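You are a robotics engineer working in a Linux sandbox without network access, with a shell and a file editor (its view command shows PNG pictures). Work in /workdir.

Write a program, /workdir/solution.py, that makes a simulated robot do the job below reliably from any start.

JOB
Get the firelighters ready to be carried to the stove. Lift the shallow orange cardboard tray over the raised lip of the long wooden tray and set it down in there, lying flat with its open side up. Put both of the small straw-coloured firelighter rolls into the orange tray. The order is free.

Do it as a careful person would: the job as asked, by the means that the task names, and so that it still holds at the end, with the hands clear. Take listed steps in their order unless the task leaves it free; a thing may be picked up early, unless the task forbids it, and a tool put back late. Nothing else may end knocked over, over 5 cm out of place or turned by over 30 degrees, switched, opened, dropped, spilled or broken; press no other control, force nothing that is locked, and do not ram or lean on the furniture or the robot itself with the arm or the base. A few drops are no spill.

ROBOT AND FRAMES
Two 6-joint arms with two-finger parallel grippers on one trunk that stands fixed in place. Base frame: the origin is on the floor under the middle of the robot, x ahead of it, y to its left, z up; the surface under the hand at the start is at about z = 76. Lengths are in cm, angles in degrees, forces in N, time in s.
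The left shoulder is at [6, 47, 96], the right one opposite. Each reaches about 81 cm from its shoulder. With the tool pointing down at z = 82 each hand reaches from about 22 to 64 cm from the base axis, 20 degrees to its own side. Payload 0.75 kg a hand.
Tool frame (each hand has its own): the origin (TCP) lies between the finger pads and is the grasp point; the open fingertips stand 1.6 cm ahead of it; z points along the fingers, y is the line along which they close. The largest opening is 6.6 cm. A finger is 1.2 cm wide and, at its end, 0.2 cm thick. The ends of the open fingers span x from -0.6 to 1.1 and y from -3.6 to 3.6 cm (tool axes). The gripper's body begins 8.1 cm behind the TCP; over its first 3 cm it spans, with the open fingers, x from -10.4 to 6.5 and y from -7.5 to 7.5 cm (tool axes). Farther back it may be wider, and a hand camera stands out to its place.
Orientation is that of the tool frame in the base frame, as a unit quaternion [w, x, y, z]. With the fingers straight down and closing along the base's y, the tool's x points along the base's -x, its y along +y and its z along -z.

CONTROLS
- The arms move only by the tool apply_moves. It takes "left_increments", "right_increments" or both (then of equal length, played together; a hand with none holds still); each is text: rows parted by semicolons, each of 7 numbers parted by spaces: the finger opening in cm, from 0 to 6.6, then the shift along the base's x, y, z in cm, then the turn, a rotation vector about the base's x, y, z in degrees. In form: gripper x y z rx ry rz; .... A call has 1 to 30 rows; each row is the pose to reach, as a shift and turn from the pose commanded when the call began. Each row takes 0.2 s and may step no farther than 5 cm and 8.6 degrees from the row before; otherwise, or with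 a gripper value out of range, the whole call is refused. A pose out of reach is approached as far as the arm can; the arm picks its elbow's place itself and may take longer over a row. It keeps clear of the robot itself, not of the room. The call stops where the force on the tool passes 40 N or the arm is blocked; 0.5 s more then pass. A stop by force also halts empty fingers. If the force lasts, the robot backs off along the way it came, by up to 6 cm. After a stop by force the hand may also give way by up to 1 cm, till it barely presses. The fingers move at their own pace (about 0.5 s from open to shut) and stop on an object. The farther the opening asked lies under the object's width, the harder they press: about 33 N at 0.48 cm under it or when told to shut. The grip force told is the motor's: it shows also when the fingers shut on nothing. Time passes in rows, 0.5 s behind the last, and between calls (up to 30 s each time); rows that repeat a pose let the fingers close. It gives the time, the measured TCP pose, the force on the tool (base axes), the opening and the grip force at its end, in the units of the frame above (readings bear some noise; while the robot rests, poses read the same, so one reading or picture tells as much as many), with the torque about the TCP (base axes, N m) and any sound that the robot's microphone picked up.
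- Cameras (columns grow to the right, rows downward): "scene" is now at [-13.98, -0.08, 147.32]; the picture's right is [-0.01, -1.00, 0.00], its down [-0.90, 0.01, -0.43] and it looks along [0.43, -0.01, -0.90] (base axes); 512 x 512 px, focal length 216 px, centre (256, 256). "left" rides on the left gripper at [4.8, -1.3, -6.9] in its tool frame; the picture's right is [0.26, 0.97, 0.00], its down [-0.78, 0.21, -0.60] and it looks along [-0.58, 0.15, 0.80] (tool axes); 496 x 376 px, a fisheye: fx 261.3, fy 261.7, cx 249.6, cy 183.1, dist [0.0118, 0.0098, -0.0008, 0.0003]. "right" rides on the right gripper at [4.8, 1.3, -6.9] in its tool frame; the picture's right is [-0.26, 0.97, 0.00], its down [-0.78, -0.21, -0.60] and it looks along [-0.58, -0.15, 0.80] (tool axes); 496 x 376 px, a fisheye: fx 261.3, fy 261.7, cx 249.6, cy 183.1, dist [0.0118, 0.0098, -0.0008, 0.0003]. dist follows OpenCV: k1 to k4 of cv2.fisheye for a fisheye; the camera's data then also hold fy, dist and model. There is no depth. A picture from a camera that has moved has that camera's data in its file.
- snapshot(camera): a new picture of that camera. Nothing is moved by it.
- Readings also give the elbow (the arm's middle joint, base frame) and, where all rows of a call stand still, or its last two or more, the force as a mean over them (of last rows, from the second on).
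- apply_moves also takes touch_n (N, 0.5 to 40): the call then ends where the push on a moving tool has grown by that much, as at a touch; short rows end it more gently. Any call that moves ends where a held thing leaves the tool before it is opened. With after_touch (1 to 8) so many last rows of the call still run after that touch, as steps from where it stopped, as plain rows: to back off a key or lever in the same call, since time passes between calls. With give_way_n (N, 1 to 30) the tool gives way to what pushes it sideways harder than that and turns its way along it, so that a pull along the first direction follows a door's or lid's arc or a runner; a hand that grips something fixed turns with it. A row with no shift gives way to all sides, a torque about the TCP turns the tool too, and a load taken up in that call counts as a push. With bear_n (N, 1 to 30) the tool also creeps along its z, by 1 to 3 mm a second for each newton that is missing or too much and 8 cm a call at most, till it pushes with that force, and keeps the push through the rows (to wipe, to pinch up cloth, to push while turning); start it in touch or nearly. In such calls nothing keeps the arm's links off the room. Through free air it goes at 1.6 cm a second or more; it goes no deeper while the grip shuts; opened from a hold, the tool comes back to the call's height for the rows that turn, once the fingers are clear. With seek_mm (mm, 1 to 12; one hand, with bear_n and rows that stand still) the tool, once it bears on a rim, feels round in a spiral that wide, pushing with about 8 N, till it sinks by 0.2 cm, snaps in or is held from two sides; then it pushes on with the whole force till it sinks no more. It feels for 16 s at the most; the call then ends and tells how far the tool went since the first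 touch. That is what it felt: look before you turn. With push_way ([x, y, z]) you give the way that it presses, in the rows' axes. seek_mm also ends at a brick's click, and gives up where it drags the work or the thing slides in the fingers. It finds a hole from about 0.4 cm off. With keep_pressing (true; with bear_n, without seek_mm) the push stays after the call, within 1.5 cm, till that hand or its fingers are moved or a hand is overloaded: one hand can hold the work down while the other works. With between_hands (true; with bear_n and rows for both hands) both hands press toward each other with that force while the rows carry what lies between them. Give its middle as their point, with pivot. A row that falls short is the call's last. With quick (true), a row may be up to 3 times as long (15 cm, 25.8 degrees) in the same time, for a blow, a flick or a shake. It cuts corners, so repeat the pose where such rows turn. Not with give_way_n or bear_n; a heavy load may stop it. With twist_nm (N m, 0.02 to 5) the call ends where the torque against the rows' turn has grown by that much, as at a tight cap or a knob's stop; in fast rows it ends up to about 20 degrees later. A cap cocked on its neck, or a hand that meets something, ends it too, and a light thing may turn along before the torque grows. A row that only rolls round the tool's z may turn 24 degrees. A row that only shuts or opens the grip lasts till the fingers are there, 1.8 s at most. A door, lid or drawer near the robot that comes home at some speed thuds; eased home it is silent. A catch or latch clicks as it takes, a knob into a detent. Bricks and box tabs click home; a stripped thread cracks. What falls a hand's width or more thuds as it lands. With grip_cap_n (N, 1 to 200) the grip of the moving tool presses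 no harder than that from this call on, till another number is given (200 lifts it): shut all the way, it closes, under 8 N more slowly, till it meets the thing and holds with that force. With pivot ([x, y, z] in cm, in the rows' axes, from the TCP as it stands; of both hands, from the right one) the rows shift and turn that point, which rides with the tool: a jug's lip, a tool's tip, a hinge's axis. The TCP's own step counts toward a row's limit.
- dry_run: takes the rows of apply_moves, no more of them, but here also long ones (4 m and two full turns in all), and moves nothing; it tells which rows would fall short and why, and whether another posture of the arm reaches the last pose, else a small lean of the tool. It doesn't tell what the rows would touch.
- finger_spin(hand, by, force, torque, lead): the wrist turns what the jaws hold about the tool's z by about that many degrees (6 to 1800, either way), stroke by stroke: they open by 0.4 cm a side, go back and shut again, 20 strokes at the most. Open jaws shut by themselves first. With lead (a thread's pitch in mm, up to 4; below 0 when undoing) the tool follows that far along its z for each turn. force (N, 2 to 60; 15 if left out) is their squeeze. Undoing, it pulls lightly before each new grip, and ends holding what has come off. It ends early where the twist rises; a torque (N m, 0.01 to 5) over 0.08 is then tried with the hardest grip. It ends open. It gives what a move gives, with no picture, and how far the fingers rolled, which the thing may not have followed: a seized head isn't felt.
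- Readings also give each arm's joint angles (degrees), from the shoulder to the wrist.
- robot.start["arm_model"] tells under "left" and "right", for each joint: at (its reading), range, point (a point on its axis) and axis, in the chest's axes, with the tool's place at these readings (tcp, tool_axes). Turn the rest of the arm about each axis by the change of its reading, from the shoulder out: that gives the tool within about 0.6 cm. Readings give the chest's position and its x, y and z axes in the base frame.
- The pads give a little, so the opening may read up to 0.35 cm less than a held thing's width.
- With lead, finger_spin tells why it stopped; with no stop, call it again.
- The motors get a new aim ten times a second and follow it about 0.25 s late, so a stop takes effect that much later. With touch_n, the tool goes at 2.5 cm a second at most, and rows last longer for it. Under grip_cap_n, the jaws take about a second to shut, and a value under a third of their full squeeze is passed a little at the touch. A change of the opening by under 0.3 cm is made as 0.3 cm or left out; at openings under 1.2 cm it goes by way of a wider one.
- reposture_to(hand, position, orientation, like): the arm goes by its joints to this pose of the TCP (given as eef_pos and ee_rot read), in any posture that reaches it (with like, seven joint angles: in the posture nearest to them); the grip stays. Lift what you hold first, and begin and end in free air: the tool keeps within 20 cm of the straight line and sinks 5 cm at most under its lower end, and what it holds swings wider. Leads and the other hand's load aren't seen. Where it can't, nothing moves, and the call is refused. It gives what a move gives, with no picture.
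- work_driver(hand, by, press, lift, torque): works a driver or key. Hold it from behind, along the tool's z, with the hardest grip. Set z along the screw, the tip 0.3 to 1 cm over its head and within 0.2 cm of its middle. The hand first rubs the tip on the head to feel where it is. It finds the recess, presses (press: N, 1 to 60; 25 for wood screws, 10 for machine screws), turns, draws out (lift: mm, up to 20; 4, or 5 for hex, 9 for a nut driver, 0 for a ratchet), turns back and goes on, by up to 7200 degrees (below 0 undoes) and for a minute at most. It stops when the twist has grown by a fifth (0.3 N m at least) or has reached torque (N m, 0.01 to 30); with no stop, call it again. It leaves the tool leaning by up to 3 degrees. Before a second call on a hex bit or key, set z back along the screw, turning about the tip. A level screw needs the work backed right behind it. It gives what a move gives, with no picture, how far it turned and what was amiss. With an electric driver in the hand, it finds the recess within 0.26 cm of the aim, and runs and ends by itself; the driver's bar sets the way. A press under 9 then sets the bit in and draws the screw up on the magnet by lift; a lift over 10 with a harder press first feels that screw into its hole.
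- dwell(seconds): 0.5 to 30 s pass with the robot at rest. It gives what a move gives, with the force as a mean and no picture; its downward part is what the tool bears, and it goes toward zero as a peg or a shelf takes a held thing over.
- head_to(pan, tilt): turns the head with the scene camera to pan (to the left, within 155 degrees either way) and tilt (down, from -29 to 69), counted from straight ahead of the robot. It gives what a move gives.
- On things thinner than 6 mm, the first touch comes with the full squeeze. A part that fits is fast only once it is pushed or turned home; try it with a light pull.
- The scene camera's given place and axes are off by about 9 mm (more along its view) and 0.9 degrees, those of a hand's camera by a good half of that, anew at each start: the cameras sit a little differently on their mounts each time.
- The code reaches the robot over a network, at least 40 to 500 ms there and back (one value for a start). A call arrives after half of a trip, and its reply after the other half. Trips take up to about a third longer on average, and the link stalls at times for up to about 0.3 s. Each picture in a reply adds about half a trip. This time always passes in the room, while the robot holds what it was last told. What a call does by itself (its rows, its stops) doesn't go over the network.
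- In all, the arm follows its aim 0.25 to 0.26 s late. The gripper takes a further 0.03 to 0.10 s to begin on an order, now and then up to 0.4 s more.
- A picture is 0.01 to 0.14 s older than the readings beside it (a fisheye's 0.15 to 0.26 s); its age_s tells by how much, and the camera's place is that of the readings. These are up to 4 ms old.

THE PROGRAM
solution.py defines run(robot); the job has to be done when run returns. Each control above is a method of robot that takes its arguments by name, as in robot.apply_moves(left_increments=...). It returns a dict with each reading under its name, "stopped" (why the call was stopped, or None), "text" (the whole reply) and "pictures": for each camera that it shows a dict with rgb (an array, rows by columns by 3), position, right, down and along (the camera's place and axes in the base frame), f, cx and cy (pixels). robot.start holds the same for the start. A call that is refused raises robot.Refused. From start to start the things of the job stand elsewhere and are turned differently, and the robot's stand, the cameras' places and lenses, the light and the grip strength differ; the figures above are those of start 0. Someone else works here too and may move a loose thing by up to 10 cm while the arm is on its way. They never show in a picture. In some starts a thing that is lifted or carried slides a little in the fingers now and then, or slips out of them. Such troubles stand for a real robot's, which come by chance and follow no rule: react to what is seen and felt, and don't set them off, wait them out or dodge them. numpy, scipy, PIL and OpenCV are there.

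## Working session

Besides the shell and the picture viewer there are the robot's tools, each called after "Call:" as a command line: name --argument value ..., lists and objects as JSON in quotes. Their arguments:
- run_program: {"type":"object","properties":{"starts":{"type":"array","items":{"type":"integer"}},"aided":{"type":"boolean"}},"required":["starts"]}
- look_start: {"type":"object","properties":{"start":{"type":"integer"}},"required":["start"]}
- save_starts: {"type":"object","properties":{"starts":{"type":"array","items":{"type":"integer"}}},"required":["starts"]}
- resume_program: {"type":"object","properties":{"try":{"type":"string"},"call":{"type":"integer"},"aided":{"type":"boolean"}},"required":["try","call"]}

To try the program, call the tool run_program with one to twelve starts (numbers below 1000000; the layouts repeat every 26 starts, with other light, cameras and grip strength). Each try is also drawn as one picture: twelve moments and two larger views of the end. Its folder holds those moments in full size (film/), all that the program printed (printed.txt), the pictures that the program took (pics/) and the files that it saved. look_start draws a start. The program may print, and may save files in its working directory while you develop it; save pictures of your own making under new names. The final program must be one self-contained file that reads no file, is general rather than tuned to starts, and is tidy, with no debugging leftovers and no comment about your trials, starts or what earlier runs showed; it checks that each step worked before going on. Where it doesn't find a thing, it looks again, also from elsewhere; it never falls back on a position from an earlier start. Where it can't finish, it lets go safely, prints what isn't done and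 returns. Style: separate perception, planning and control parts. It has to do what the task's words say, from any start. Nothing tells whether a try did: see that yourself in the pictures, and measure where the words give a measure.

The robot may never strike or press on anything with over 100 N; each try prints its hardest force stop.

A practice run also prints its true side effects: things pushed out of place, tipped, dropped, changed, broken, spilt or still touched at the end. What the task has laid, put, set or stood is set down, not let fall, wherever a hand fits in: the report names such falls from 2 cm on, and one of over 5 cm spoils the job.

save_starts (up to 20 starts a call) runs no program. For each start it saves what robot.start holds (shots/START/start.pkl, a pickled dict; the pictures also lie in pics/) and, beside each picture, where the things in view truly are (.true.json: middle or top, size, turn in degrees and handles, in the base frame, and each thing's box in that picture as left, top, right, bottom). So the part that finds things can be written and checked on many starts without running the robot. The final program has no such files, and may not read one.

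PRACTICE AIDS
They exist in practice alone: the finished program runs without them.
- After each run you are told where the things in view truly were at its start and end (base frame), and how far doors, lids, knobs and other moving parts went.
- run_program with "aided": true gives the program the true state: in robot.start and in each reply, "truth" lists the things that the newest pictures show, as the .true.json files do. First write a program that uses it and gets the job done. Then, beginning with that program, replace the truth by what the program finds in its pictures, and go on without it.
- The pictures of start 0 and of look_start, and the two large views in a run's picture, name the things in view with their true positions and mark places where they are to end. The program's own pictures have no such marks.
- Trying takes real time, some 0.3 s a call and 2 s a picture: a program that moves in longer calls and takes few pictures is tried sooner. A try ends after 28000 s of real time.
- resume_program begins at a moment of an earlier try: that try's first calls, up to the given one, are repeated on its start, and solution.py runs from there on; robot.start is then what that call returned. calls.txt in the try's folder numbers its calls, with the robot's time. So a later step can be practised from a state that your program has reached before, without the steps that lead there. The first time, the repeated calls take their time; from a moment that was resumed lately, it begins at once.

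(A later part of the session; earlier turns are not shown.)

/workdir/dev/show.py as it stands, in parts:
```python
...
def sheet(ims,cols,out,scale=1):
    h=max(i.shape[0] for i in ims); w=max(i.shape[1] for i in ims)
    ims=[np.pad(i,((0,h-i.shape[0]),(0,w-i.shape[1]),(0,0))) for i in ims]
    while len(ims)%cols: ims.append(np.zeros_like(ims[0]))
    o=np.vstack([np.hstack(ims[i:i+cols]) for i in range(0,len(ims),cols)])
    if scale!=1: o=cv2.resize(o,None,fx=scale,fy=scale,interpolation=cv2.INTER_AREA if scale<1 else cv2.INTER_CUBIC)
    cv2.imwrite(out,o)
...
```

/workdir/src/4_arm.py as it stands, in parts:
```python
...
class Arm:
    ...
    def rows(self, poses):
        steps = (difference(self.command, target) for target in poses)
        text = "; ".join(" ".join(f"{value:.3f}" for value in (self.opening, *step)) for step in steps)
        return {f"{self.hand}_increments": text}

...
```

```bash
cd /workdir && cat src/3_planning.py src/4_arm.py
```

```text
# ======================================================================================
# Planning
# ======================================================================================

POINTING_DOWN = pose(turn=(0, 180, 0))
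FINGERTIP = np.array([0.25, 0.0, 1.6])    # between the fingertips, tool frame
WIDE_OPEN = 6.6
HOVER = 10.0                              # the hand comes to and leaves a place this high above it
MIN_CLEARANCE = 0.35
AMPLE_CLEARANCE = 2.0
RELAY_COST = 2.0


def gripper_points(opening):
    """Points on the fingers, the rail, the camera and the rear bracket, tool frame."""
    points = []
    for back in np.arange(0.0, 9.7, 0.8):
        share = min(back / 6.0, 1.0)
        across = np.linspace(-0.4 - 2.4 * share, 0.9 + 1.8 * share, 2 + int(2.5 * share))
        inner, outer = opening / 2, opening / 2 + min(0.25 + 0.42 * back, 2.6)
        depths = (inner, outer) if back < 3 else (outer,)
        points += [(x, side * y, 1.6 - back) for x in across for y in depths for side in (-1, 1)]
    rail = rectangle(3.5, 7.5, -8.1, 1.5)
    camera = rectangle(1.3, 2.4, -5.9, 1.5) + (5.2, 0, 0)
    bracket = rectangle(3.4, 2.5, -8.1, 1.8) + (-7.0, 0, 0)
    return np.concatenate([points, rail, camera, bracket])


def underside(shape):
    return rectangle(*shape.half[:2], -shape.half[2])


def lean_and_heading(tools):
    """Split tool orientations into a lean from the vertical (rotation vector) and a heading about it."""
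    along, across = tools[..., :3, 2], tools[..., :3, 0]
    axis = np.cross(-UP, along)
    angle = np.degrees(np.arctan2(norm(axis), -along[..., 2]))
    lean = axis * (angle / np.maximum(norm(axis), 1e-9))[..., None]
    upright = across - (along - UP) * (-across[..., 2] / (1 - along[..., 2]))[..., None]
    return lean, np.degrees(np.arctan2(-upright[..., 1], -upright[..., 0]))


class Reach:
    """Which tool poses an arm can take, and the ways between them."""

    def __init__(self, model, chest):
        joints = np.array(model["point"])
        self.shoulder = joints[1] + chest
        self.span = norm(joints[3] - joints[1]) + norm(joints[5] - joints[3])
        self.hand_length = norm(np.array(model["tcp"]) - joints[5])

    def to_wrist(self, tools):
        return tools[..., :3, 3] - self.hand_length * tools[..., :3, 2] - self.shoulder

    def bearing(self, tools):
        wrist = self.to_wrist(tools)
        return np.degrees(np.arctan2(wrist[..., 1], wrist[..., 0]))

    def cost(self, tools):
        """How awkward it is to work at these poses; infinite where the arm cannot."""
        lean, heading = lean_and_heading(tools)
        twist = np.abs(wrapped(heading - self.bearing(tools)))
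        wrist = self.to_wrist(shifted(tools, HOVER * UP))
        spare = self.span - norm(wrist)
        inward = -np.sum(tools[..., :3, 2] * wrist, -1) / norm(wrist)
        cost = (np.maximum(6.0 - spare, 0) / 4) ** 2 + (norm(lean) / 25) ** 2 + 0.5 * (twist / 150) ** 4
        return np.where((spare > 1.0) & (twist < 155) & (norm(lean) < 42) & (inward < 0.55), cost, np.inf)

    def way(self, start, end, shares):
        """Poses along the straight way; the hand turns the way round that the wrist allows."""
        ends = np.array([start, end])
        lean, heading = lean_and_heading(ends)
        heading = self.bearing(ends) + wrapped(heading - self.bearing(ends))
        mix = np.column_stack([1 - shares, shares])
        return pose(mix @ ends[:, :3, 3], mix @ lean) @ pose(turn=(mix @ heading)[:, None] * UP) @ POINTING_DOWN


@dataclass
class Options:
    """Poses to choose from, with what speaks against each."""
    poses: np.ndarray
    costs: np.ndarray

    def __getitem__(self, which):
        return Options(self.poses[which], self.costs[which])

    def feasible(self):
        return self[np.isfinite(self.costs)]


def wall_grasps():
    """Pinches on the carton's walls, in the carton's frame. The hand may lean along the wall."""
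    poses, costs = [], []
    for wall, flip, place, lean in product(range(4), (0, 180), (-1, -0.5, 0, 0.5, 1), range(-35, 36, 7)):
        half_length, half_depth = CARTON.half[:2] if wall % 2 == 0 else CARTON.half[1::-1]
        along = place * (half_length - 2.6)
        height = CARTON.floor_z + 0.4 + 0.6 * abs(np.sin(np.radians(lean)))
        poses.append(pose(turn=90 * wall * UP) @ pose((along, half_depth - CARTON.wall / 2, height), (0, lean, 0))
                     @ pose(turn=flip * UP) @ POINTING_DOWN @ pose(-FINGERTIP))
        costs.append((along / 4) ** 2)
    return Options(np.array(poses), np.array(costs))


def roll_grasps():
    """Grasps across a roll, in the roll's frame."""
    poses, costs = [], []
    for flip, along, pitch, bank in product((0, 180), (-1, 0, 1), range(-35, 36, 7), range(-18, 19, 9)):
        height = -ROLL.half[2] + 0.45 + 0.6 * abs(np.sin(np.radians(pitch))) + 2.0 * abs(np.sin(np.radians(bank)))
        poses.append(pose((0, 0, height), (bank, 0, 0)) @ pose((along, 0, 0), (0, pitch, 0))
                     @ pose(turn=flip * UP) @ POINTING_DOWN @ pose(-FINGERTIP))
        costs.append(0.3 * along ** 2 + (bank / 18) ** 2)
    return Options(np.array(poses), np.array(costs))


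@dataclass(frozen=True)
class Handling:
    """How a kind of thing is gripped."""
    grasps: Options
    openings: tuple     # on the way down, the preferred one first
    release: float      # opening for letting go
    squeeze: float      # N
    held: tuple         # range of the opening while the thing is in the fingers


HANDLING = {
    CARTON: Handling(wall_grasps(), openings=(3.8, 2.4), release=1.8, squeeze=8.0, held=(0.08, 1.0)),
    ROLL: Handling(roll_grasps(), openings=(5.6, 4.2), release=3.6, squeeze=8.0, held=(1.5, 3.8)),
}


def places_within(shape, container):
    """Poses for a thing on the floor of its container."""
    z = container.shape.floor_z + shape.half[2]
    if shape is CARTON:
        spots = [(x, y, yaw, (x / 6) ** 2)
                 for x, y, yaw in product((-5, -2.5, 0, 2.5, 5), (-0.8, 0, 0.8), (0, 180))]
    else:
        spots = [(end * x, 0, yaw, 0.01 * abs(wrapped(2 * yaw - 180)) / 2)
                 for end, x, yaw in product((-1, 1), (2.4, 3.1), (60, 90, 120, 240, 270, 300))]
        spots += [(end * 2.6, y, yaw, 0.6) for end, y, yaw in product((-1, 1), (-1.2, 0, 1.2), (0, 180))]
    x, y, yaw, costs = np.array(spots, float).T
    return Options(container.pose @ level_poses(x, y, z, yaw), costs)


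@dataclass
class Transfer:
    """One pick and place."""
    hand: str
    thing: Thing
    grasp: np.ndarray       # the tool in the thing's frame
    opening: float
    place: np.ndarray       # where the thing is to lie
    container: Thing        # None for a place on the table
    cost: float


class Planner:
    def __init__(self, reaches, scene):
        self.reaches, self.scene = reaches, scene

    def clearance(self, points, without=None):
        """Least distance from each set of points (..., n, 3) to the room and the things in it."""
        distances = [thing.distance(points) for thing in [DECK, *self.scene.things] if thing is not without]
        return np.min(distances + [self.scene.ground.distance(points)], axis=(0, -1))

    @staticmethod
    def crowding(clearance):
        return np.where(clearance > MIN_CLEARANCE, np.maximum(AMPLE_CLEARANCE - clearance, 0) ** 2, np.inf)

    def tool_costs(self, hand, tools, opening, without=None):
        costs = self.reaches[hand].cost(tools)
        flat_costs, flat_tools, body = costs.reshape(-1), tools.reshape(-1, 4, 4), gripper_points(opening)
        reachable = np.flatnonzero(np.isfinite(flat_costs))
        for part in np.array_split(reachable, 1 + len(reachable) // 500):
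            flat_costs[part] += self.crowding(self.clearance(transform(flat_tools[part], body), without))
        return flat_costs.reshape(costs.shape)

    def pick_costs(self, hand, thing):
        """The cost of each grasp on a thing, and the opening to come down with."""
        handling = HANDLING[thing.shape]
        tools = thing.pose @ handling.grasps.poses
        passed = None if thing.shape.wall else thing
        costs = np.array([self.tool_costs(hand, tools, opening, passed) + 0.8 * rank
                          for rank, opening in enumerate(handling.openings)])
        return handling.grasps.costs + costs.min(0), np.array(handling.openings)[costs.argmin(0)]

    def roomy(self, thing, places):
        """The places where the thing itself fits, the tight ones at a higher cost."""
        outline = transform(places.poses, underside(thing.shape))
        weight = 1.0 if thing.shape is CARTON else 0.5
        return Options(places.poses, places.costs + weight * self.crowding(self.clearance(outline, thing))).feasible()

    def put_costs(self, hand, thing, grasps, places):
        """Costs (place, grasp) of setting a thing down."""
        tools = places.poses[:, None] @ grasps[None]
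        return places.costs[:, None] + self.tool_costs(hand, tools, HANDLING[thing.shape].release, thing)

    def best_transfer(self, hand, thing, places, container):
        costs, openings = self.pick_costs(hand, thing)
        usable = np.argsort(costs)[:min(120, np.isfinite(costs).sum())]
        if not len(usable) or not len(places.costs):
            return None
        grasps = HANDLING[thing.shape].grasps.poses[usable]
        total = costs[usable] + self.put_costs(hand, thing, grasps, places)
        place, grasp = np.unravel_index(total.argmin(), total.shape)
        if np.isinf(total[place, grasp]):
            return None
        return Transfer(hand, thing, grasps[grasp], openings[usable[grasp]], places.poses[place], container,
                        total[place, grasp])

    def table_places(self, thing):
        """Free places on the table between the arms."""
        x, y, yaw = np.meshgrid(np.arange(22, 56, 1.5), np.arange(-18, 18.1, 1.5), np.arange(0, 180, 22.5))
        poses = level_poses(x.ravel(), y.ravel(), TABLE_Z + thing.shape.half[2], yaw.ravel())
        room = self.scene.ground.room(transform(poses, underside(thing.shape))).min(-1)
        in_tray = self.scene.tray.surrounds(poses[:, :3, 3])
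        costs = np.where((room > 1.0) & ~in_tray, (np.maximum(4.0 - room, 0) / 2) ** 2, np.inf)
        return self.roomy(thing, Options(poses, costs).feasible())

    def relay(self, first, second, thing, places):
        """The first hand sets the thing down where the second can take it on to one of the places."""
        handling = HANDLING[thing.shape]
        onward = handling.grasps.costs + self.put_costs(second, thing, handling.grasps.poses, places).min(0)
        grasps = Options(handling.grasps.poses, onward).feasible()
        stops = self.table_places(thing)
        if not len(grasps.costs) or not len(stops.costs):
            return None
        grasps = grasps[np.argsort(grasps.costs)[:60]]
        tools = stops.poses[:, None] @ grasps.poses[None]
        way = 0.02 * norm(stops.poses[:, :3, 3] - thing.centre)
        first_reach = self.reaches[first].cost(stops.poses[:, None] @ handling.grasps.poses[None, ::7]).min(1)
        rough = stops.costs + way + first_reach + (grasps.costs + self.reaches[second].cost(tools)).min(1)
        short_list = np.argsort(rough)[:120]
        pick = (grasps.costs + self.tool_costs(second, tools[short_list], handling.openings[0], thing)).min(1)
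        stops = Options(stops.poses[short_list], (stops.costs + way)[short_list] + pick + RELAY_COST).feasible()
        stops = stops[np.argsort(stops.costs)[:60]]
        both_ways = Options(np.concatenate([stops.poses, stops.poses @ pose(turn=180 * UP)]), np.tile(stops.costs, 2))
        return self.best_transfer(first, thing, both_ways, None)

    def toward(self, thing, container):
        """The best next transfer on the way of a thing into its container."""
        places = self.roomy(thing, places_within(thing.shape, container))
        if not len(places.costs):
            return None
        direct = cheapest(self.best_transfer(hand, thing, places, container) for hand in self.reaches)
        if direct and direct.cost < 2 * RELAY_COST:
            return direct
        near, far = sorted(self.reaches, key=lambda hand: norm(container.centre - self.reaches[hand].shoulder))
        return cheapest([direct, self.relay(far, near, thing, places)])


def cheapest(transfers):
    return min(filter(None, transfers), key=lambda transfer: transfer.cost, default=None)


# ======================================================================================
# Control: the arms
# ======================================================================================

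ROWS_PER_CALL = 21
TRAVEL_STEP, CARRY_STEP, FINE_STEP = 3.5, 2.5, 0.6    # longest shift of a row
TURN_STEP = 8.0
RISE_LAG = 2.4          # friction keeps a rising tool about this far below its command
TOUCH_N = 11.0


class Setback(Exception):
    """A step did not work out; the table has to be looked at anew."""


class Link:
    """The robot's controls, and its newest readings."""

    def __init__(self, robot):
        self.robot, self.readings = robot, robot.start

    def call(self, control, **arguments):
        try:
            reply = getattr(self.robot, control)(**arguments)
        except self.robot.Refused as refusal:
            raise Setback(f"{control} was refused: {refusal}") from refusal
        if "left_eef_pos" in reply:
            self.readings = reply
        return reply

    def picture(self, camera):
        return self.call("snapshot", camera=camera)["pictures"][camera]


class Arm:
    """Moves one tool, allowing for the way it trails its command."""

    def __init__(self, link, hand):
        self.link, self.hand = link, hand
        self.reach = Reach(link.readings["arm_model"][hand], np.array(link.readings["chest position"]))
        self.command = self.pose
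        self.opening = WIDE_OPEN
        self.trail = np.zeros(6)    # from the command to the tool, as last seen after coming down

    @property
    def pose(self):
        w, x, y, z = self.link.readings[f"{self.hand}_ee_rot"]
        return pose(self.link.readings[f"{self.hand}_eef_pos"], Rotation.from_quat([x, y, z, w]).as_rotvec(degrees=True))

    @property
    def height(self):
        return self.pose[2, 3]

    @property
    def gap(self):
        return self.link.readings[f"{self.hand}_finger_gap"]

    def rows(self, poses):
        steps = (difference(self.command, target) for target in poses)
        text = "; ".join(" ".join(f"{value:.3f}" for value in (self.opening, *step)) for step in steps)
        return {f"{self.hand}_increments": text}

    def follow(self, target, step, **options):
        """Lead the command to the target, easing in and out. Tells whether it got there."""
        probe = self.reach.way(self.command, target, np.linspace(0, 1, 13))
        parts = np.array([difference(a, b) for a, b in zip(probe, probe[1:])])
        count = 12 * max(norm(parts[:, :3]).max() / step, norm(parts[:, 3:]).max() / TURN_STEP)
        speeds = np.concatenate([[0.35, 0.7], np.ones(max(int(np.ceil(count - 2.1)), 0)), [0.7, 0.35]])
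        way = self.reach.way(self.command, target, np.cumsum(speeds) / speeds.sum())
        for poses in np.array_split(way, int(np.ceil(len(way) / ROWS_PER_CALL))):
            reply = self.link.call("apply_moves", **self.rows(poses), **options)
            if reply["stopped"] or "out of reach" in reply["text"]:
                passed = [self.command, *poses]
                self.command = min(passed, key=lambda row: norm(difference(row, self.pose) * [1, 1, 1, .1, .1, .1]))
                return False
            self.command = poses[-1]
        return True

    def go(self, target, step=TRAVEL_STEP, **options):
        return self.follow(displaced(target, -self.trail), step, **options)

    def come_down(self, target, step=CARRY_STEP, **options):
        arrived = self.go(target, step, **options)
        if arrived:
            self.trail = difference(self.command, self.pose)
        return arrived

    def rise(self, height, step=CARRY_STEP):
        """Go straight up to at least this height. Tells whether nothing stopped the hand."""
        for _ in range(3):
            missing = height - self.height
            if missing < 0.3:
                break
            by = max(height + RISE_LAG - self.command[2, 3], missing)
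            if not self.follow(shifted(self.command, by * UP), step):
                return False
        return True

    def grip(self, opening, **options):
        self.opening = opening
        self.link.call("apply_moves", **self.rows([self.command]), **options)

    def can_reach(self, *targets):
        """The robot's own verdict on a way through these poses."""
        ends = [self.command, *targets]
        way = [row for a, b in zip(ends, ends[1:]) for row in self.reach.way(a, b, np.linspace(0.25, 1, 4))]
        return "fall short" not in self.link.call("dry_run", **self.rows(way))["text"]
```

```bash
cd /workdir && cat dev/aided_job.py dev/logtail.py dev/geo.py dev/show.py dev/data.py
```

```text
class G:
    def __init__(s,edge,boxes): s.edge=edge; s.b=boxes
    def distance(s,p): return np.min([b.distance(p) for b in s.b],0)
    def room(s,p): return np.minimum(p[...,0]-max(s.edge,22.8), s.b[-1].distance(p*[1,1,0]))
@dataclass
class Sc:
    tray:Thing; carton:Thing; rolls:list; ground:object
    @property
    def things(s): return [s.tray,s.carton,*s.rolls]
NAMES={CARTON:'firelighter carton',TRAY:'kindling tray',ROLL:'firelighter'}
def truths(robot,sh): return [Thing(sh,level_poses(*t['centre'],t['yaw'])) for t in robot.truth if t['name']==NAMES[sh]]
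def brief(robot): return [(t['name'][-6:],t['centre'],t['yaw'],t['tilt']) for t in robot.truth if t['name'] in NAMES.values()]
def park(hand): return pose((24,38 if hand=='left' else -38,103))@POINTING_DOWN
def run(robot):
    link=Link(robot); arms={h:Arm(link,h) for h in ('left','right')}
    for a in arms.values(): a.go(park(a.hand))
    link.call('head_to',pan=0,tilt=55)
    def look(arm,thing):
        link.picture(arm.hand); c=truths(robot,thing.shape)
        if not c: raise Setback('not seen')
        t=min(c,key=lambda t:norm(t.centre-thing.centre))
        if t.pose[:3,0]@thing.pose[:3,0]<0: t.pose=t.pose@pose(turn=180*UP)
        if norm(t.centre-thing.centre)>1: raise Setback(f'moved {thing.shape.name} {thing.centre} {t.centre} hand {arm.pose[:3,3]}')
        return t
    for it in range(9):
        link.picture('scene'); print('SURVEY',brief(robot))
        v=[t for t in robot.truth if t['name']=='slide viewer']
        if v: ox,oy=v[0]['centre'][0]-64.3,v[0]['centre'][1]
        else:
            sl=np.array([t['centre'] for t in robot.truth if t['name']=='photo slide']); ox,oy=sl[:,0].min()-50,sl[:,1].max()+13.5
        b=[Thing(Shape('jar',(12,12,15)),pose((60.5+ox,-32+oy,83.5))),Thing(Shape('v',(11.2,10,9)),pose((64.3+ox,oy,80.5))),Thing(Shape('sl',(12,11.5,.3)),pose((53.5+ox,-16.75+oy,76.1)))]
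        S=Sc(truths(robot,TRAY)[0],truths(robot,CARTON)[0],truths(robot,ROLL),G(20+ox,b))
        P=Planner({h:a.reach for h,a in arms.items()},S)
        if not S.tray.surrounds(S.carton.centre): t=P.toward(S.carton,S.tray)
        else:
            left=[r for r in S.rolls if not S.carton.surrounds(r.centre)]
            if not left: print('DONE'); return
            t=cheapest(P.toward(r,S.carton) for r in left)
        if t is None: print('NO PLAN'); return
        arm=arms[t.hand]; H=HANDLING[t.thing.shape]; g=t.thing.pose@t.grasp; put=t.place@t.grasp
        print('PLAN',len(robot.log),t.hand,t.thing.shape.name,g[:3,3].round(1),'->',put[:3,3].round(1),'cost %.1f'%t.cost,'lean',norm(lean_and_heading(g)[0]).round(),arm.can_reach(shifted(g,HOVER*UP),g,shifted(g,HOVER*UP),shifted(put,HOVER*UP),put))
        try:
            arm.opening=WIDE_OPEN
            if t.container is S.tray:
                arm.go(shifted(put,17*UP)); arm.come_down(shifted(put,14*UP)); link.picture(arm.hand)
            arm.go(shifted(g,11*UP)); arm.come_down(shifted(g,7.5*UP)); look(arm,t.thing)
            arm.opening=t.opening; arm.come_down(shifted(g,3.3*UP)); look(arm,t.thing)
            ok=arm.come_down(g,FINE_STEP,touch_n=TOUCH_N); e=difference(g,arm.pose); look(arm,t.thing)
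            arm.grip(0,grip_cap_n=H.squeeze); print('  grasp err',e.round(2),ok,'gap',arm.gap,link.readings[arm.hand+'_grip_force'])
            if not H.held[0]<arm.gap<H.held[1]: raise Setback('empty')
            lift=6.5 if t.container else 4.2
            ok=arm.rise(g[2,3]+lift); link.picture(arm.hand); print('  lifted',ok,(arm.height-g[2,3]).round(1),arm.gap,brief(robot))
            if not H.held[0]<arm.gap<H.held[1]: raise Setback('lost')
            above=shifted(put,(arm.command[2,3]-put[2,3])*UP)
            ok=arm.follow(above,CARRY_STEP); link.picture(arm.hand); link.picture('scene'); print('  carried',ok,difference(above,arm.pose).round(1),arm.gap,brief(robot))
            if not H.held[0]<arm.gap<H.held[1]: raise Setback('lost')
            arm.come_down(shifted(put,(5.5 if t.container is S.tray else 3.5)*UP)); link.picture(arm.hand)
            ok=arm.come_down(shifted(put,-0.3*UP),FINE_STEP,touch_n=TOUCH_N); link.picture(arm.hand); print('  down',ok,difference(put,arm.pose).round(2),arm.gap,brief(robot))
            arm.grip(H.release)
        except Setback as s:
            print('SETBACK',s); arm.grip(max(arm.opening,H.release))
        arm.rise(88); link.picture(arm.hand); arm.opening=WIDE_OPEN; arm.go(park(arm.hand))


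class _Proxy:
    def __init__(s, robot):
        s._r = robot; s.start = robot.start; s.Refused = robot.Refused; s.log = [('start', {}, s._pack(robot.start), '')]; s.truth = robot.start.get('truth')
    def _pack(s, o):
        o = dict(o); o['pictures'] = {c: dict(p, rgb=cv2.imencode('.png', p['rgb'])[1]) for c, p in o.get('pictures', {}).items()}; return o
    def __getattr__(s, name):
        def f(**k):
            import sys
            o = getattr(s._r, name)(**k)
            fr = sys._getframe(); names = []
            while fr: names.append(fr.f_code.co_name); fr = fr.f_back
            tag = '/'.join([n for n in names[::-1] if n not in ('f', 'call', '<module>', 'run', '_run', 'follow', 'go')][-5:])
            s.log.append((name, k, s._pack(o), tag))
            if o.get('pictures'): s.truth = o.get('truth')
            if o.get('stopped') or 'out of reach' in o.get('text', '') or 'sound' in o.get('text','') or 'heard' in o.get('text',''):
                print('   #', len(s.log) - 1, tag, [l[:150] for l in o['text'].split('\n') if not l.startswith(('left_', 'right_', 'chest', 'head', 'time'))])
            return o
        return f
_run = run
def run(robot):
    import pickle
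    p = _Proxy(robot)
    try: _run(p)
    finally: pickle.dump(p.log, open('log.pkl', 'wb'))
import numpy as np, cv2
from scipy.spatial.transform import Rotation as Rot
def camR(p):
    R=np.array([p['right'],p['down'],p['along']],float); u,_,v=np.linalg.svd(R); return u@v
def proj_c(p,Q):
    if p.get('model')=='fisheye':
        r=np.hypot(Q[...,0],Q[...,1])+1e-9; th=np.arctan2(r,Q[...,2]); k=p['dist']; t2=th*th
        d=th*(1+t2*(k[0]+t2*(k[1]+t2*(k[2]+t2*k[3]))))/r
        return np.stack([p['f']*d*Q[...,0]+p['cx'],p['fy']*d*Q[...,1]+p['cy']],-1)
    return np.stack([p['f']*Q[...,0]/Q[...,2]+p['cx'],p['f']*Q[...,1]/Q[...,2]+p['cy']],-1)
def proj(p,P): return proj_c(p,(np.asarray(P,float)-p['position'])@camR(p).T)
def boxedges(c,size,yaw,wall=0,floor=0):
    a=np.radians(yaw); R=np.array([[np.cos(a),-np.sin(a),0],[np.sin(a),np.cos(a),0],[0,0,1]])
    E=[]; 
    def ring(hx,hy,z): 
        q=[(hx,hy,z),(-hx,hy,z),(-hx,-hy,z),(hx,-hy,z)]
        return [(q[i],q[(i+1)%4]) for i in range(4)]
    hx,hy,hz=np.array(size)/2
    E+=ring(hx,hy,hz)+ring(hx,hy,-hz)
    if wall: E+=ring(hx-wall,hy-wall,hz)+ring(hx-wall,hy-wall,-hz+floor)
    return [np.linspace(a,b,20)@R.T+c for a,b in E]
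def draw(im,p,edges,col,s=1):
    for e in edges:
        cv2.polylines(im,[np.round(((proj(p,e)+.5)*s-.5)*16).astype(np.int32)],False,col,1,cv2.LINE_AA,4)
def ray_c(p,uv):
    uv=np.asarray(uv,float)
    if p.get('model')=='fisheye':
        x=(uv[...,0]-p['cx'])/p['f']; y=(uv[...,1]-p['cy'])/p['fy']; d=np.hypot(x,y)+1e-9; th=d.copy(); k=p['dist']
        for _ in range(6): t2=th*th; th=d/(1+t2*(k[0]+t2*(k[1]+t2*(k[2]+t2*k[3]))))
        return np.stack([np.sin(th)*x/d,np.sin(th)*y/d,np.cos(th)],-1)
    v=np.stack([(uv[...,0]-p['cx'])/p['f'],(uv[...,1]-p['cy'])/p['f'],np.ones(uv.shape[:-1])],-1); return v/np.linalg.norm(v,axis=-1,keepdims=True)
def tool(o,h):
    q=o[h+'_ee_rot']; return np.array(o[h+'_eef_pos'],float),Rot.from_quat([q[1],q[2],q[3],q[0]]).as_matrix()
def tri(O,D):
    A=sum(np.eye(3)-np.outer(d,d) for d in D); b=sum((np.eye(3)-np.outer(d,d))@o for o,d in zip(O,D)); return np.linalg.solve(A,b)
import pickle,sys,cv2,numpy as np
def sheet(ims,cols,out,scale=1):
    h=max(i.shape[0] for i in ims); w=max(i.shape[1] for i in ims)
    ims=[np.pad(i,((0,h-i.shape[0]),(0,w-i.shape[1]),(0,0))) for i in ims]
    while len(ims)%cols: ims.append(np.zeros_like(ims[0]))
    o=np.vstack([np.hstack(ims[i:i+cols]) for i in range(0,len(ims),cols)])
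    if scale!=1: o=cv2.resize(o,None,fx=scale,fy=scale,interpolation=cv2.INTER_AREA if scale<1 else cv2.INTER_CUBIC)
    cv2.imwrite(out,o)
def lab(rgb,t):
    im=np.ascontiguousarray(rgb[...,::-1]); cv2.putText(im,str(t),(30,20),0,.6,(0,0,0),3); cv2.putText(im,str(t),(30,20),0,.6,(0,255,0),1); return im
import pickle,json,os,numpy as np
def start(s):
    d=pickle.load(open(f'/workdir/shots/{s}/start.pkl','rb')); T={}
    for c in ['scene','left','right']:
        T[c]=json.load(open(f'/workdir/shots/{s}/pics/000_{c}.true.json'))['things']
    return d,T
def named(T,n): return [t for t in T if t['name']==n]
```

```bash
cd /workdir && cat > dev/logs.py <<'E'
import pickle,cv2,numpy as np,glob
def load(path):
    L=pickle.load(open(path if path.endswith('.pkl') else path+'/log.pkl','rb')); out=[]
    for e in L:
        if len(e)==3: e=(*e,'')
        for c,p in e[2].get('pictures',{}).items():
            if p['rgb'].ndim<3: p['rgb']=cv2.imdecode(p['rgb'],1)
        out.append(e)
    return out
def shots(L):
    """(index, cam, picture, last readings, truth, tag)"""
    rd=L[0][2]
    for i,(n,k,o,tag) in enumerate(L):
        if 'left_eef_pos' in o: rd=o
        for c,p in o.get('pictures',{}).items(): yield i,c,p,rd,o.get('truth'),tag
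E
cat > /tmp/a.py <<'E'
import sys; sys.path.insert(0,'dev')
from logs import *; from show import *
L=load('runs/005_start3')
S=list(shots(L))
print([(i,c) for i,c,*_ in S])
sheet([lab(p['rgb'],f"{i} z{rd[c+'_eef_pos'][2]:.1f}") for i,c,p,rd,t,tag in S if c!='scene' and i>0][:20],4,'v/a.png',0.8)
sheet([lab(p['rgb'],i) for i,c,p,rd,t,tag in S if c=='scene'][:6],3,'v/b.png')
print({k:v for k,v in S[3][2].items() if k!='rgb'})
E
python /tmp/a.py
```

```text
[(0, 'scene'), (0, 'right'), (0, 'left'), (4, 'scene'), (8, 'right'), (11, 'right'), (13, 'right'), (15, 'right'), (18, 'right'), (20, 'right'), (21, 'scene'), (23, 'right'), (25, 'right'), (28, 'right'), (30, 'scene'), (34, 'left'), (36, 'left'), (38, 'left'), (41, 'left'), (44, 'left'), (45, 'scene'), (47, 'left'), (49, 'left'), (52, 'left'), (55, 'scene'), (59, 'right'), (61, 'right'), (63, 'right'), (66, 'right'), (68, 'right'), (69, 'scene'), (71, 'right'), (73, 'right'), (76, 'right'), (78, 'scene')]
{'position': array([-12.75,   0.  , 148.52]), 'right': array([ 6.e-04, -1.e+00,  0.e+00]), 'down': array([-8.187e-01, -5.000e-04, -5.742e-01]), 'along': array([ 5.742e-01,  3.000e-04, -8.187e-01]), 'f': 244.4, 'cx': 256.0, 'cy': 256.0, 'age_s': 0.035}
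```

View /workdir/v/a.png

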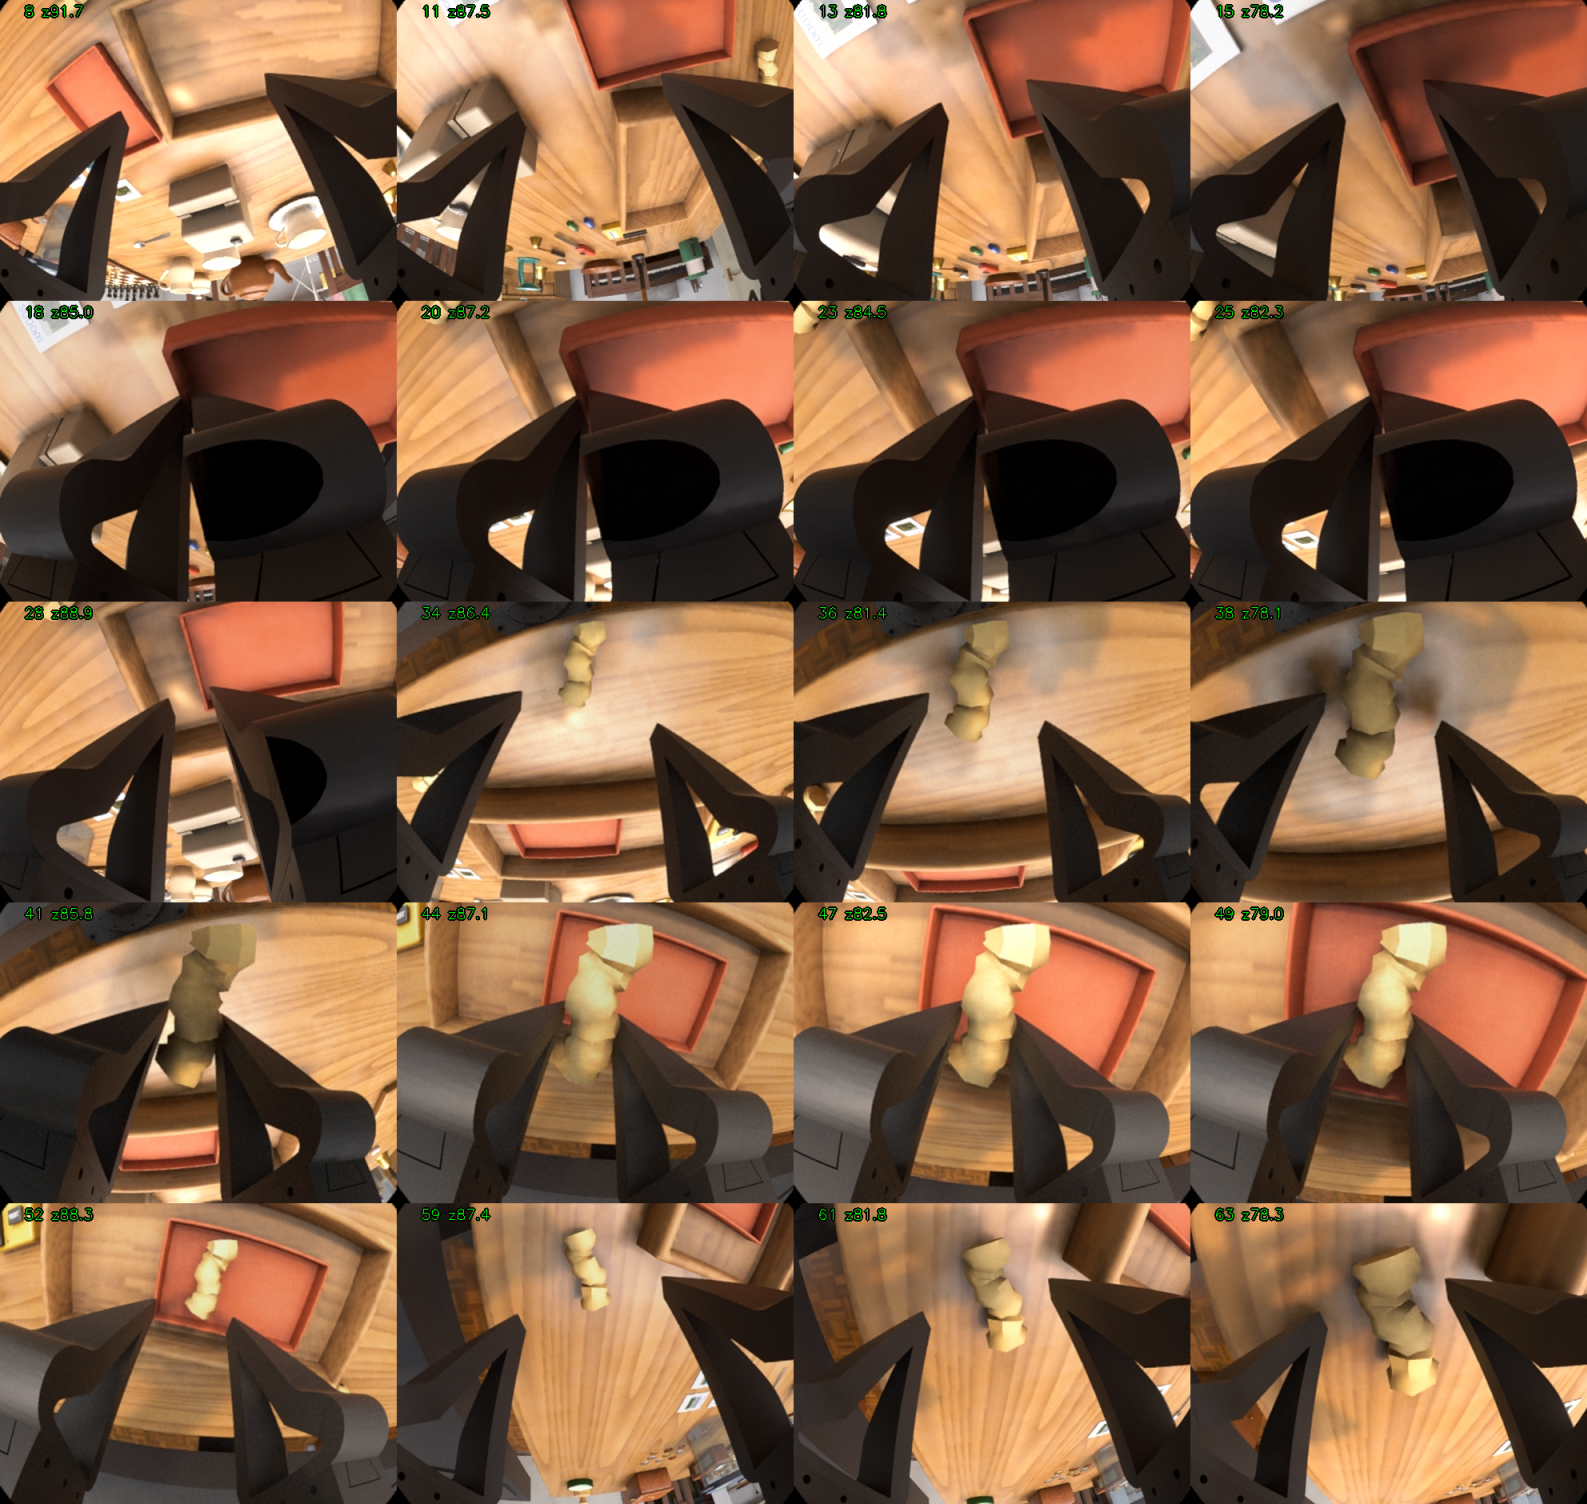

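View /workdir/v/b.png

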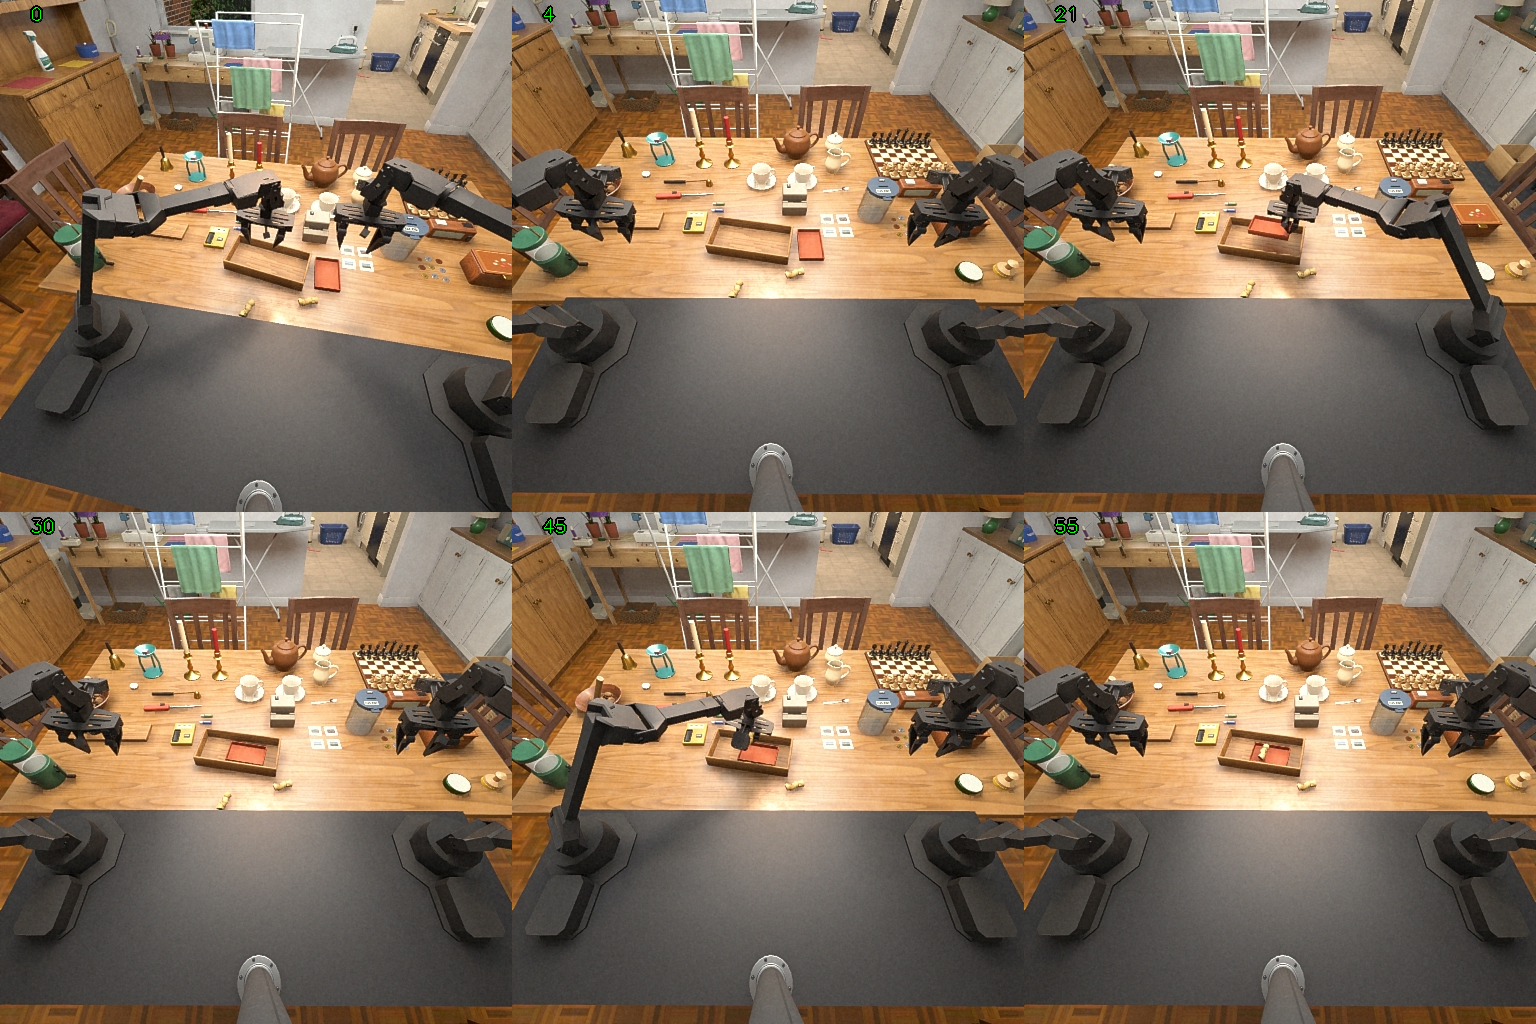

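```bash
cd /workdir && cat > dev/trace.py <<'E'
import sys; sys.path.insert(0,'/workdir/dev')
from logs import *
L=load(sys.argv[1]); a,b=int(sys.argv[2]),int(sys.argv[3])
np.set_printoptions(precision=2,suppress=True,linewidth=200)
for i in range(a,min(b+1,len(L))):
    n,k,o,tag=L[i]
    if n=='apply_moves':
        h='left' if 'left_increments' in k else 'right'; rows=k[h+'_increments'].split(';')
        print(i,tag[-28:],h[0],len(rows),'['+' '.join('%.1f'%float(x) for x in rows[-1].split())+']',{a:b for a,b in k.items() if 'incr' not in a} or '', 't%.1f'%o['time_s'],np.array(o[h+'_eef_pos']),'F',np.array(o[h+'_contact_force']),'gap',o[h+'_finger_gap'],o[h+'_grip_force'],(o['stopped'] or '')[:60])
    elif n=='snapshot': print(i,'snap',k['camera'],[(t['name'][-6:],t['centre'],t['yaw'],t['tilt']) for t in o.get('truth') or [] if t['name'] in('firelighter carton','kindling tray','firelighter')] if len(sys.argv)>4 else '')
    else: print(i,n,tag[-28:])
E
python dev/trace.py runs/005_start3 16 28 t; grep -n '#' runs/005_start*/printed.txt | cut -c1-260; cat runs/005_start3/printed.txt | cut -c1-150 | head -30
```

```text
16 odule_as_main/_run_code/grip r 1 [0.0 0.0 0.0 0.0 0.0 0.0 0.0] {'grip_cap_n': 8.0} t24.9 [ 49.7  -16.04  78.03] F [-6.3 -4.7  5.4] gap 0.21 18.0 
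17 odule_as_main/_run_code/rise r 6 [0.0 0.0 0.0 9.4 0.0 -0.0 0.0]  t26.8 [ 49.27 -16.23  85.05] F [-1.6 -2.5 -9.4] gap 0.21 18.2 
18 snap right [('carton', [42.4, -14.9, 84.4], 178.0, 6), ('g tray', [44.1, 7.2, 78.5], -100.0, 0), ('ighter', [30.0, -8.3, 77.3], 113.0, 0), ('ighter', [23.8, 11.2, 77.3], 157.0, 0)]
19 run_module_as_main/_run_code r 15 [0.0 -8.3 13.9 0.0 1.4 0.2 -99.9]  t30.8 [41.44 -2.25 87.16] F [-15.5 -22.4  -1.8] gap 0.21 18.0 
20 snap right [('carton', [43.6, 4.1, 85.8], 79.0, 11), ('g tray', [44.1, 7.2, 78.5], -100.0, 0), ('ighter', [30.0, -8.3, 77.3], 113.0, 0), ('ighter', [23.8, 11.2, 77.3], 157.0, 0)]
21 snap scene [('carton', [43.6, 4.1, 85.8], 79.0, 11), ('g tray', [44.1, 7.2, 78.5], -100.0, 0), ('ighter', [30.0, -8.3, 77.3], 113.0, 0), ('ighter', [23.8, 11.2, 77.3], 157.0, 0)]
22 _as_main/_run_code/come_down r 4 [0.0 0.2 0.4 -3.1 -0.1 -1.6 0.2]  t32.7 [41.74 -1.69 84.5 ] F [2.1 2.1 4.4] gap 0.21 18.2 
23 snap right [('carton', [44.0, 4.6, 83.2], 78.0, 10), ('g tray', [44.1, 7.2, 78.5], -100.0, 0), ('ighter', [30.0, -8.3, 77.3], 113.0, 0), ('ighter', [23.8, 11.2, 77.3], 157.0, 0)]
24 _as_main/_run_code/come_down r 12 [0.0 -0.1 -0.2 -5.9 -0.2 1.8 -0.0] {'touch_n': 11.0} t34.8 [41.35 -2.02 82.34] F [-11.3 -14.5  -3.4] gap 0.21 18.5 stopped in row 6 (right hand): the force on the tool changed
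25 snap right [('carton', [43.6, 4.3, 81.0], 78.0, 10), ('g tray', [44.1, 7.2, 78.5], -100.0, 0), ('ighter', [30.0, -8.3, 77.3], 113.0, 0), ('ighter', [23.8, 11.2, 77.3], 157.0, 0)]
26 odule_as_main/_run_code/grip r 1 [1.8 0.0 0.0 0.0 0.0 0.0 0.0]  t36.1 [41.35 -1.99 82.54] F [-11.5 -14.9  -2.4] gap 1.81 0.0 
27 odule_as_main/_run_code/rise r 6 [1.8 0.0 0.0 8.0 -0.0 -0.0 -0.0]  t37.9 [41.47 -1.82 88.89] F [-2.1 -2.2 -7.6] gap 1.81 0.0 
28 snap right [('carton', [43.4, 4.4, 77.8], 79.0, 0), ('g tray', [44.1, 7.2, 78.5], -100.0, 0), ('ighter', [30.0, -8.3, 77.3], 113.0, 0), ('ighter', [23.8, 11.2, 77.3], 157.0, 0)]
runs/005_start0/printed.txt:17:   # 68 _run_module_as_main/_run_code/come_down ["left joints allow a turn about the tool's z of: [120.0, -230.0]", "stopped in row 2 (left hand): the force on the tool changed by as much as was asked; the commanded pose now lies
runs/005_start0/printed.txt:22:   # 85 _run_module_as_main/_run_code/come_down ["left joints allow a turn about the tool's z of: [110.0, -230.0]", "stopped in row 7 (left hand): the force on the tool changed by as much as was asked; the commanded pose now lies
runs/005_start0/printed.txt:26:   # 95 _run_module_as_main/_run_code/come_down ["left joints allow a turn about the tool's z of: [200.0, -140.0]", "stopped in row 9 (left hand): the force on the tool changed by as much as was asked; the commanded pose now lies
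runs/005_start0/printed.txt:30:   # 108 _run_module_as_main/_run_code/come_down ["left joints allow a turn about the tool's z of: [240.0, -100.0]", "stopped in row 8 (left hand): the force on the tool changed by as much as was asked; the commanded pose now lie
runs/005_start0/printed.txt:34:   # 118 _run_module_as_main/_run_code/come_down ["left joints allow a turn about the tool's z of: [190.0, -150.0]", "stopped in row 4 (left hand): the force on the tool changed by as much as was asked; the commanded pose now lie
runs/005_start0/printed.txt:41:   # 141 _run_module_as_main/_run_code/come_down ["left joints allow a turn about the tool's z of: [200.0, -140.0]", "stopped in row 8 (left hand): the force on the tool changed by as much as was asked; the commanded pose now lie
runs/005_start3/printed.txt:6:   # 24 _run_module_as_main/_run_code/come_down ["right joints allow a turn about the tool's z of: [110.0, -240.0]", "stopped in row 6 (right hand): the force on the tool changed by as much as was asked; the commanded pose now lie
runs/005_start3/printed.txt:19:   # 72 _run_module_as_main/_run_code/come_down ["right joints allow a turn about the tool's z of: [100.0, -240.0]", "stopped in row 5 (right hand): the force on the tool changed by as much as was asked; the commanded pose now li
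runs/005_start6/printed.txt:12:   # 48 _run_module_as_main/_run_code/come_down ["left joints allow a turn about the tool's z of: [240.0, -100.0]", "stopped in row 13 (left hand): the force on the tool changed by as much as was asked; the commanded pose now lie
runs/005_start6/printed.txt:19:   # 73 _run_module_as_main/_run_code/come_down ["left joints allow a turn about the tool's z of: [220.0, -120.0]", "stopped in row 9 (left hand): the force on the tool changed by as much as was asked; the commanded pose now lies
runs/005_start7/printed.txt:3:   # 15 _run_module_as_main/_run_code/come_down ["right joints allow a turn about the tool's z of: [220.0, -130.0]", "stopped in row 8 (right hand): the force on the tool changed by as much as was asked; the commanded pose now lie
runs/005_start7/printed.txt:7:   # 25 _run_module_as_main/_run_code/come_down ["right joints allow a turn about the tool's z of: [290.0, -50.0]", "stopped in row 13 (right hand): the force on the tool changed by as much as was asked; the commanded pose now lie
runs/005_start7/printed.txt:14:   # 49 _run_module_as_main/_run_code/come_down ["left joints allow a turn about the tool's z of: [230.0, -120.0]", "stopped in row 8 (left hand): the force on the tool changed by as much as was asked; the commanded pose now lies
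runs/005_start7/printed.txt:18:   # 62 _run_module_as_main/_run_code/come_down ["left joints allow a turn about the tool's z of: [210.0, -140.0]", "stopped in row 8 (left hand): the force on the tool changed by as much as was asked; the commanded pose now lies
SURVEY [('carton', [43.0, -15.0, 77.0], -180.0, 0), ('g tray', [44.1, 7.2, 78.5], -100.0, 0), ('ighter', [30.0, -8.3, 77.3], 113.0, 0), ('ighter', [23
PLAN 5 right orange tray [ 49.8 -15.9  78.3] -> [41.6 -1.9 78.9] cost 1.1 lean 7.0 True
  grasp err [-0.18 -0.19 -0.19 -0.51  0.51 -0.29] True gap 0.21 18.0
  lifted True 6.7 0.21 [('carton', [42.4, -14.9, 84.4], 178.0, 6), ('g tray', [44.1, 7.2, 78.5], -100.0, 0), ('ighter', [30.0, -8.3, 77.3], 113.0, 0),
  carried True [-0.2 -0.4 -0.1  0.  -0.   0.2] 0.21 [('carton', [43.6, 4.1, 85.8], 79.0, 11), ('g tray', [44.1, 7.2, 78.5], -100.0, 0), ('ighter', [30
   # 24 _run_module_as_main/_run_code/come_down ["right joints allow a turn about the tool's z of: [110.0, -240.0]", "stopped in row 6 (right hand): t
  down False [-0.24 -0.17  3.4  -0.72 -0.65  0.19] 0.21 [('carton', [43.6, 4.3, 81.0], 78.0, 10), ('g tray', [44.1, 7.2, 78.5], -100.0, 0), ('ighter',
SURVEY [('carton', [43.4, 4.4, 77.8], 79.0, 0), ('g tray', [44.1, 7.2, 78.5], -100.0, 0), ('ighter', [30.0, -8.3, 77.3], 113.0, 0), ('ighter', [23.8, 
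PLAN 31 left firelighter roll [25.1 10.6 78.1] -> [42.4  7.  79.1] cost 1.6 lean 7.0 False
  grasp err [ 0.04 -0.02 -0.03  0.2  -0.14  0.21] True gap 2.35 7.3
  lifted True 7.7 2.34 [('carton', [43.4, 4.4, 77.8], 79.0, 0), ('g tray', [44.1, 7.2, 78.5], -100.0, 0), ('ighter', [30.0, -8.3, 77.3], 113.0, 0), ('
  carried True [-0.3  0.1  0.   1.5  0.9  0.5] 2.34 [('carton', [43.4, 4.4, 77.8], 79.0, 0), ('g tray', [44.1, 7.2, 78.5], -100.0, 0), ('ighter', [30.
  down True [-0.06 -0.05 -0.09  0.33 -0.18 -0.25] 2.34 [('carton', [43.4, 4.4, 77.8], 79.0, 0), ('g tray', [44.1, 7.2, 78.5], -100.0, 0), ('ighter', [
SURVEY [('carton', [42.8, 4.5, 77.8], 79.0, 0), ('g tray', [44.1, 7.2, 78.5], -100.0, 0), ('ighter', [30.0, -8.3, 77.3], 113.0, 0), ('ighter', [43.7, 
PLAN 56 right firelighter roll [29.4 -7.5 78.5] -> [41.4  2.1 79.5] cost 3.8 lean 11.0 True
  grasp err [-0.03 -0.06 -0.17 -0.05 -0.11  0.17] True gap 2.37 6.6
  lifted True 8.6 2.34 [('carton', [42.8, 4.5, 77.8], 79.0, 0), ('g tray', [44.1, 7.2, 78.5], -100.0, 0), ('ighter', [28.9, -9.0, 86.3], 110.0, 3), ('
  carried True [-0.3 -0.2  0.9 -0.4 -0.1  0.1] 2.34 [('carton', [42.8, 4.5, 77.8], 79.0, 0), ('g tray', [44.1, 7.2, 78.5], -100.0, 0), ('ighter', [41.
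   # 72 _run_module_as_main/_run_code/come_down ["right joints allow a turn about the tool's z of: [100.0, -240.0]", "stopped in row 5 (right hand): t
  down False [-0.24 -0.5   1.29 -0.58  1.23 -0.05] 2.34 [('carton', [42.8, 4.5, 77.8], 79.0, 0), ('g tray', [44.1, 7.2, 78.5], -100.0, 0), ('ighter', 
SURVEY [('carton', [42.8, 4.5, 77.8], 79.0, 0), ('g tray', [44.1, 7.2, 78.5], -100.0, 0), ('ighter', [41.6, 1.5, 78.5], 166.0, 0), ('ighter', [43.7, 7
DONE
```

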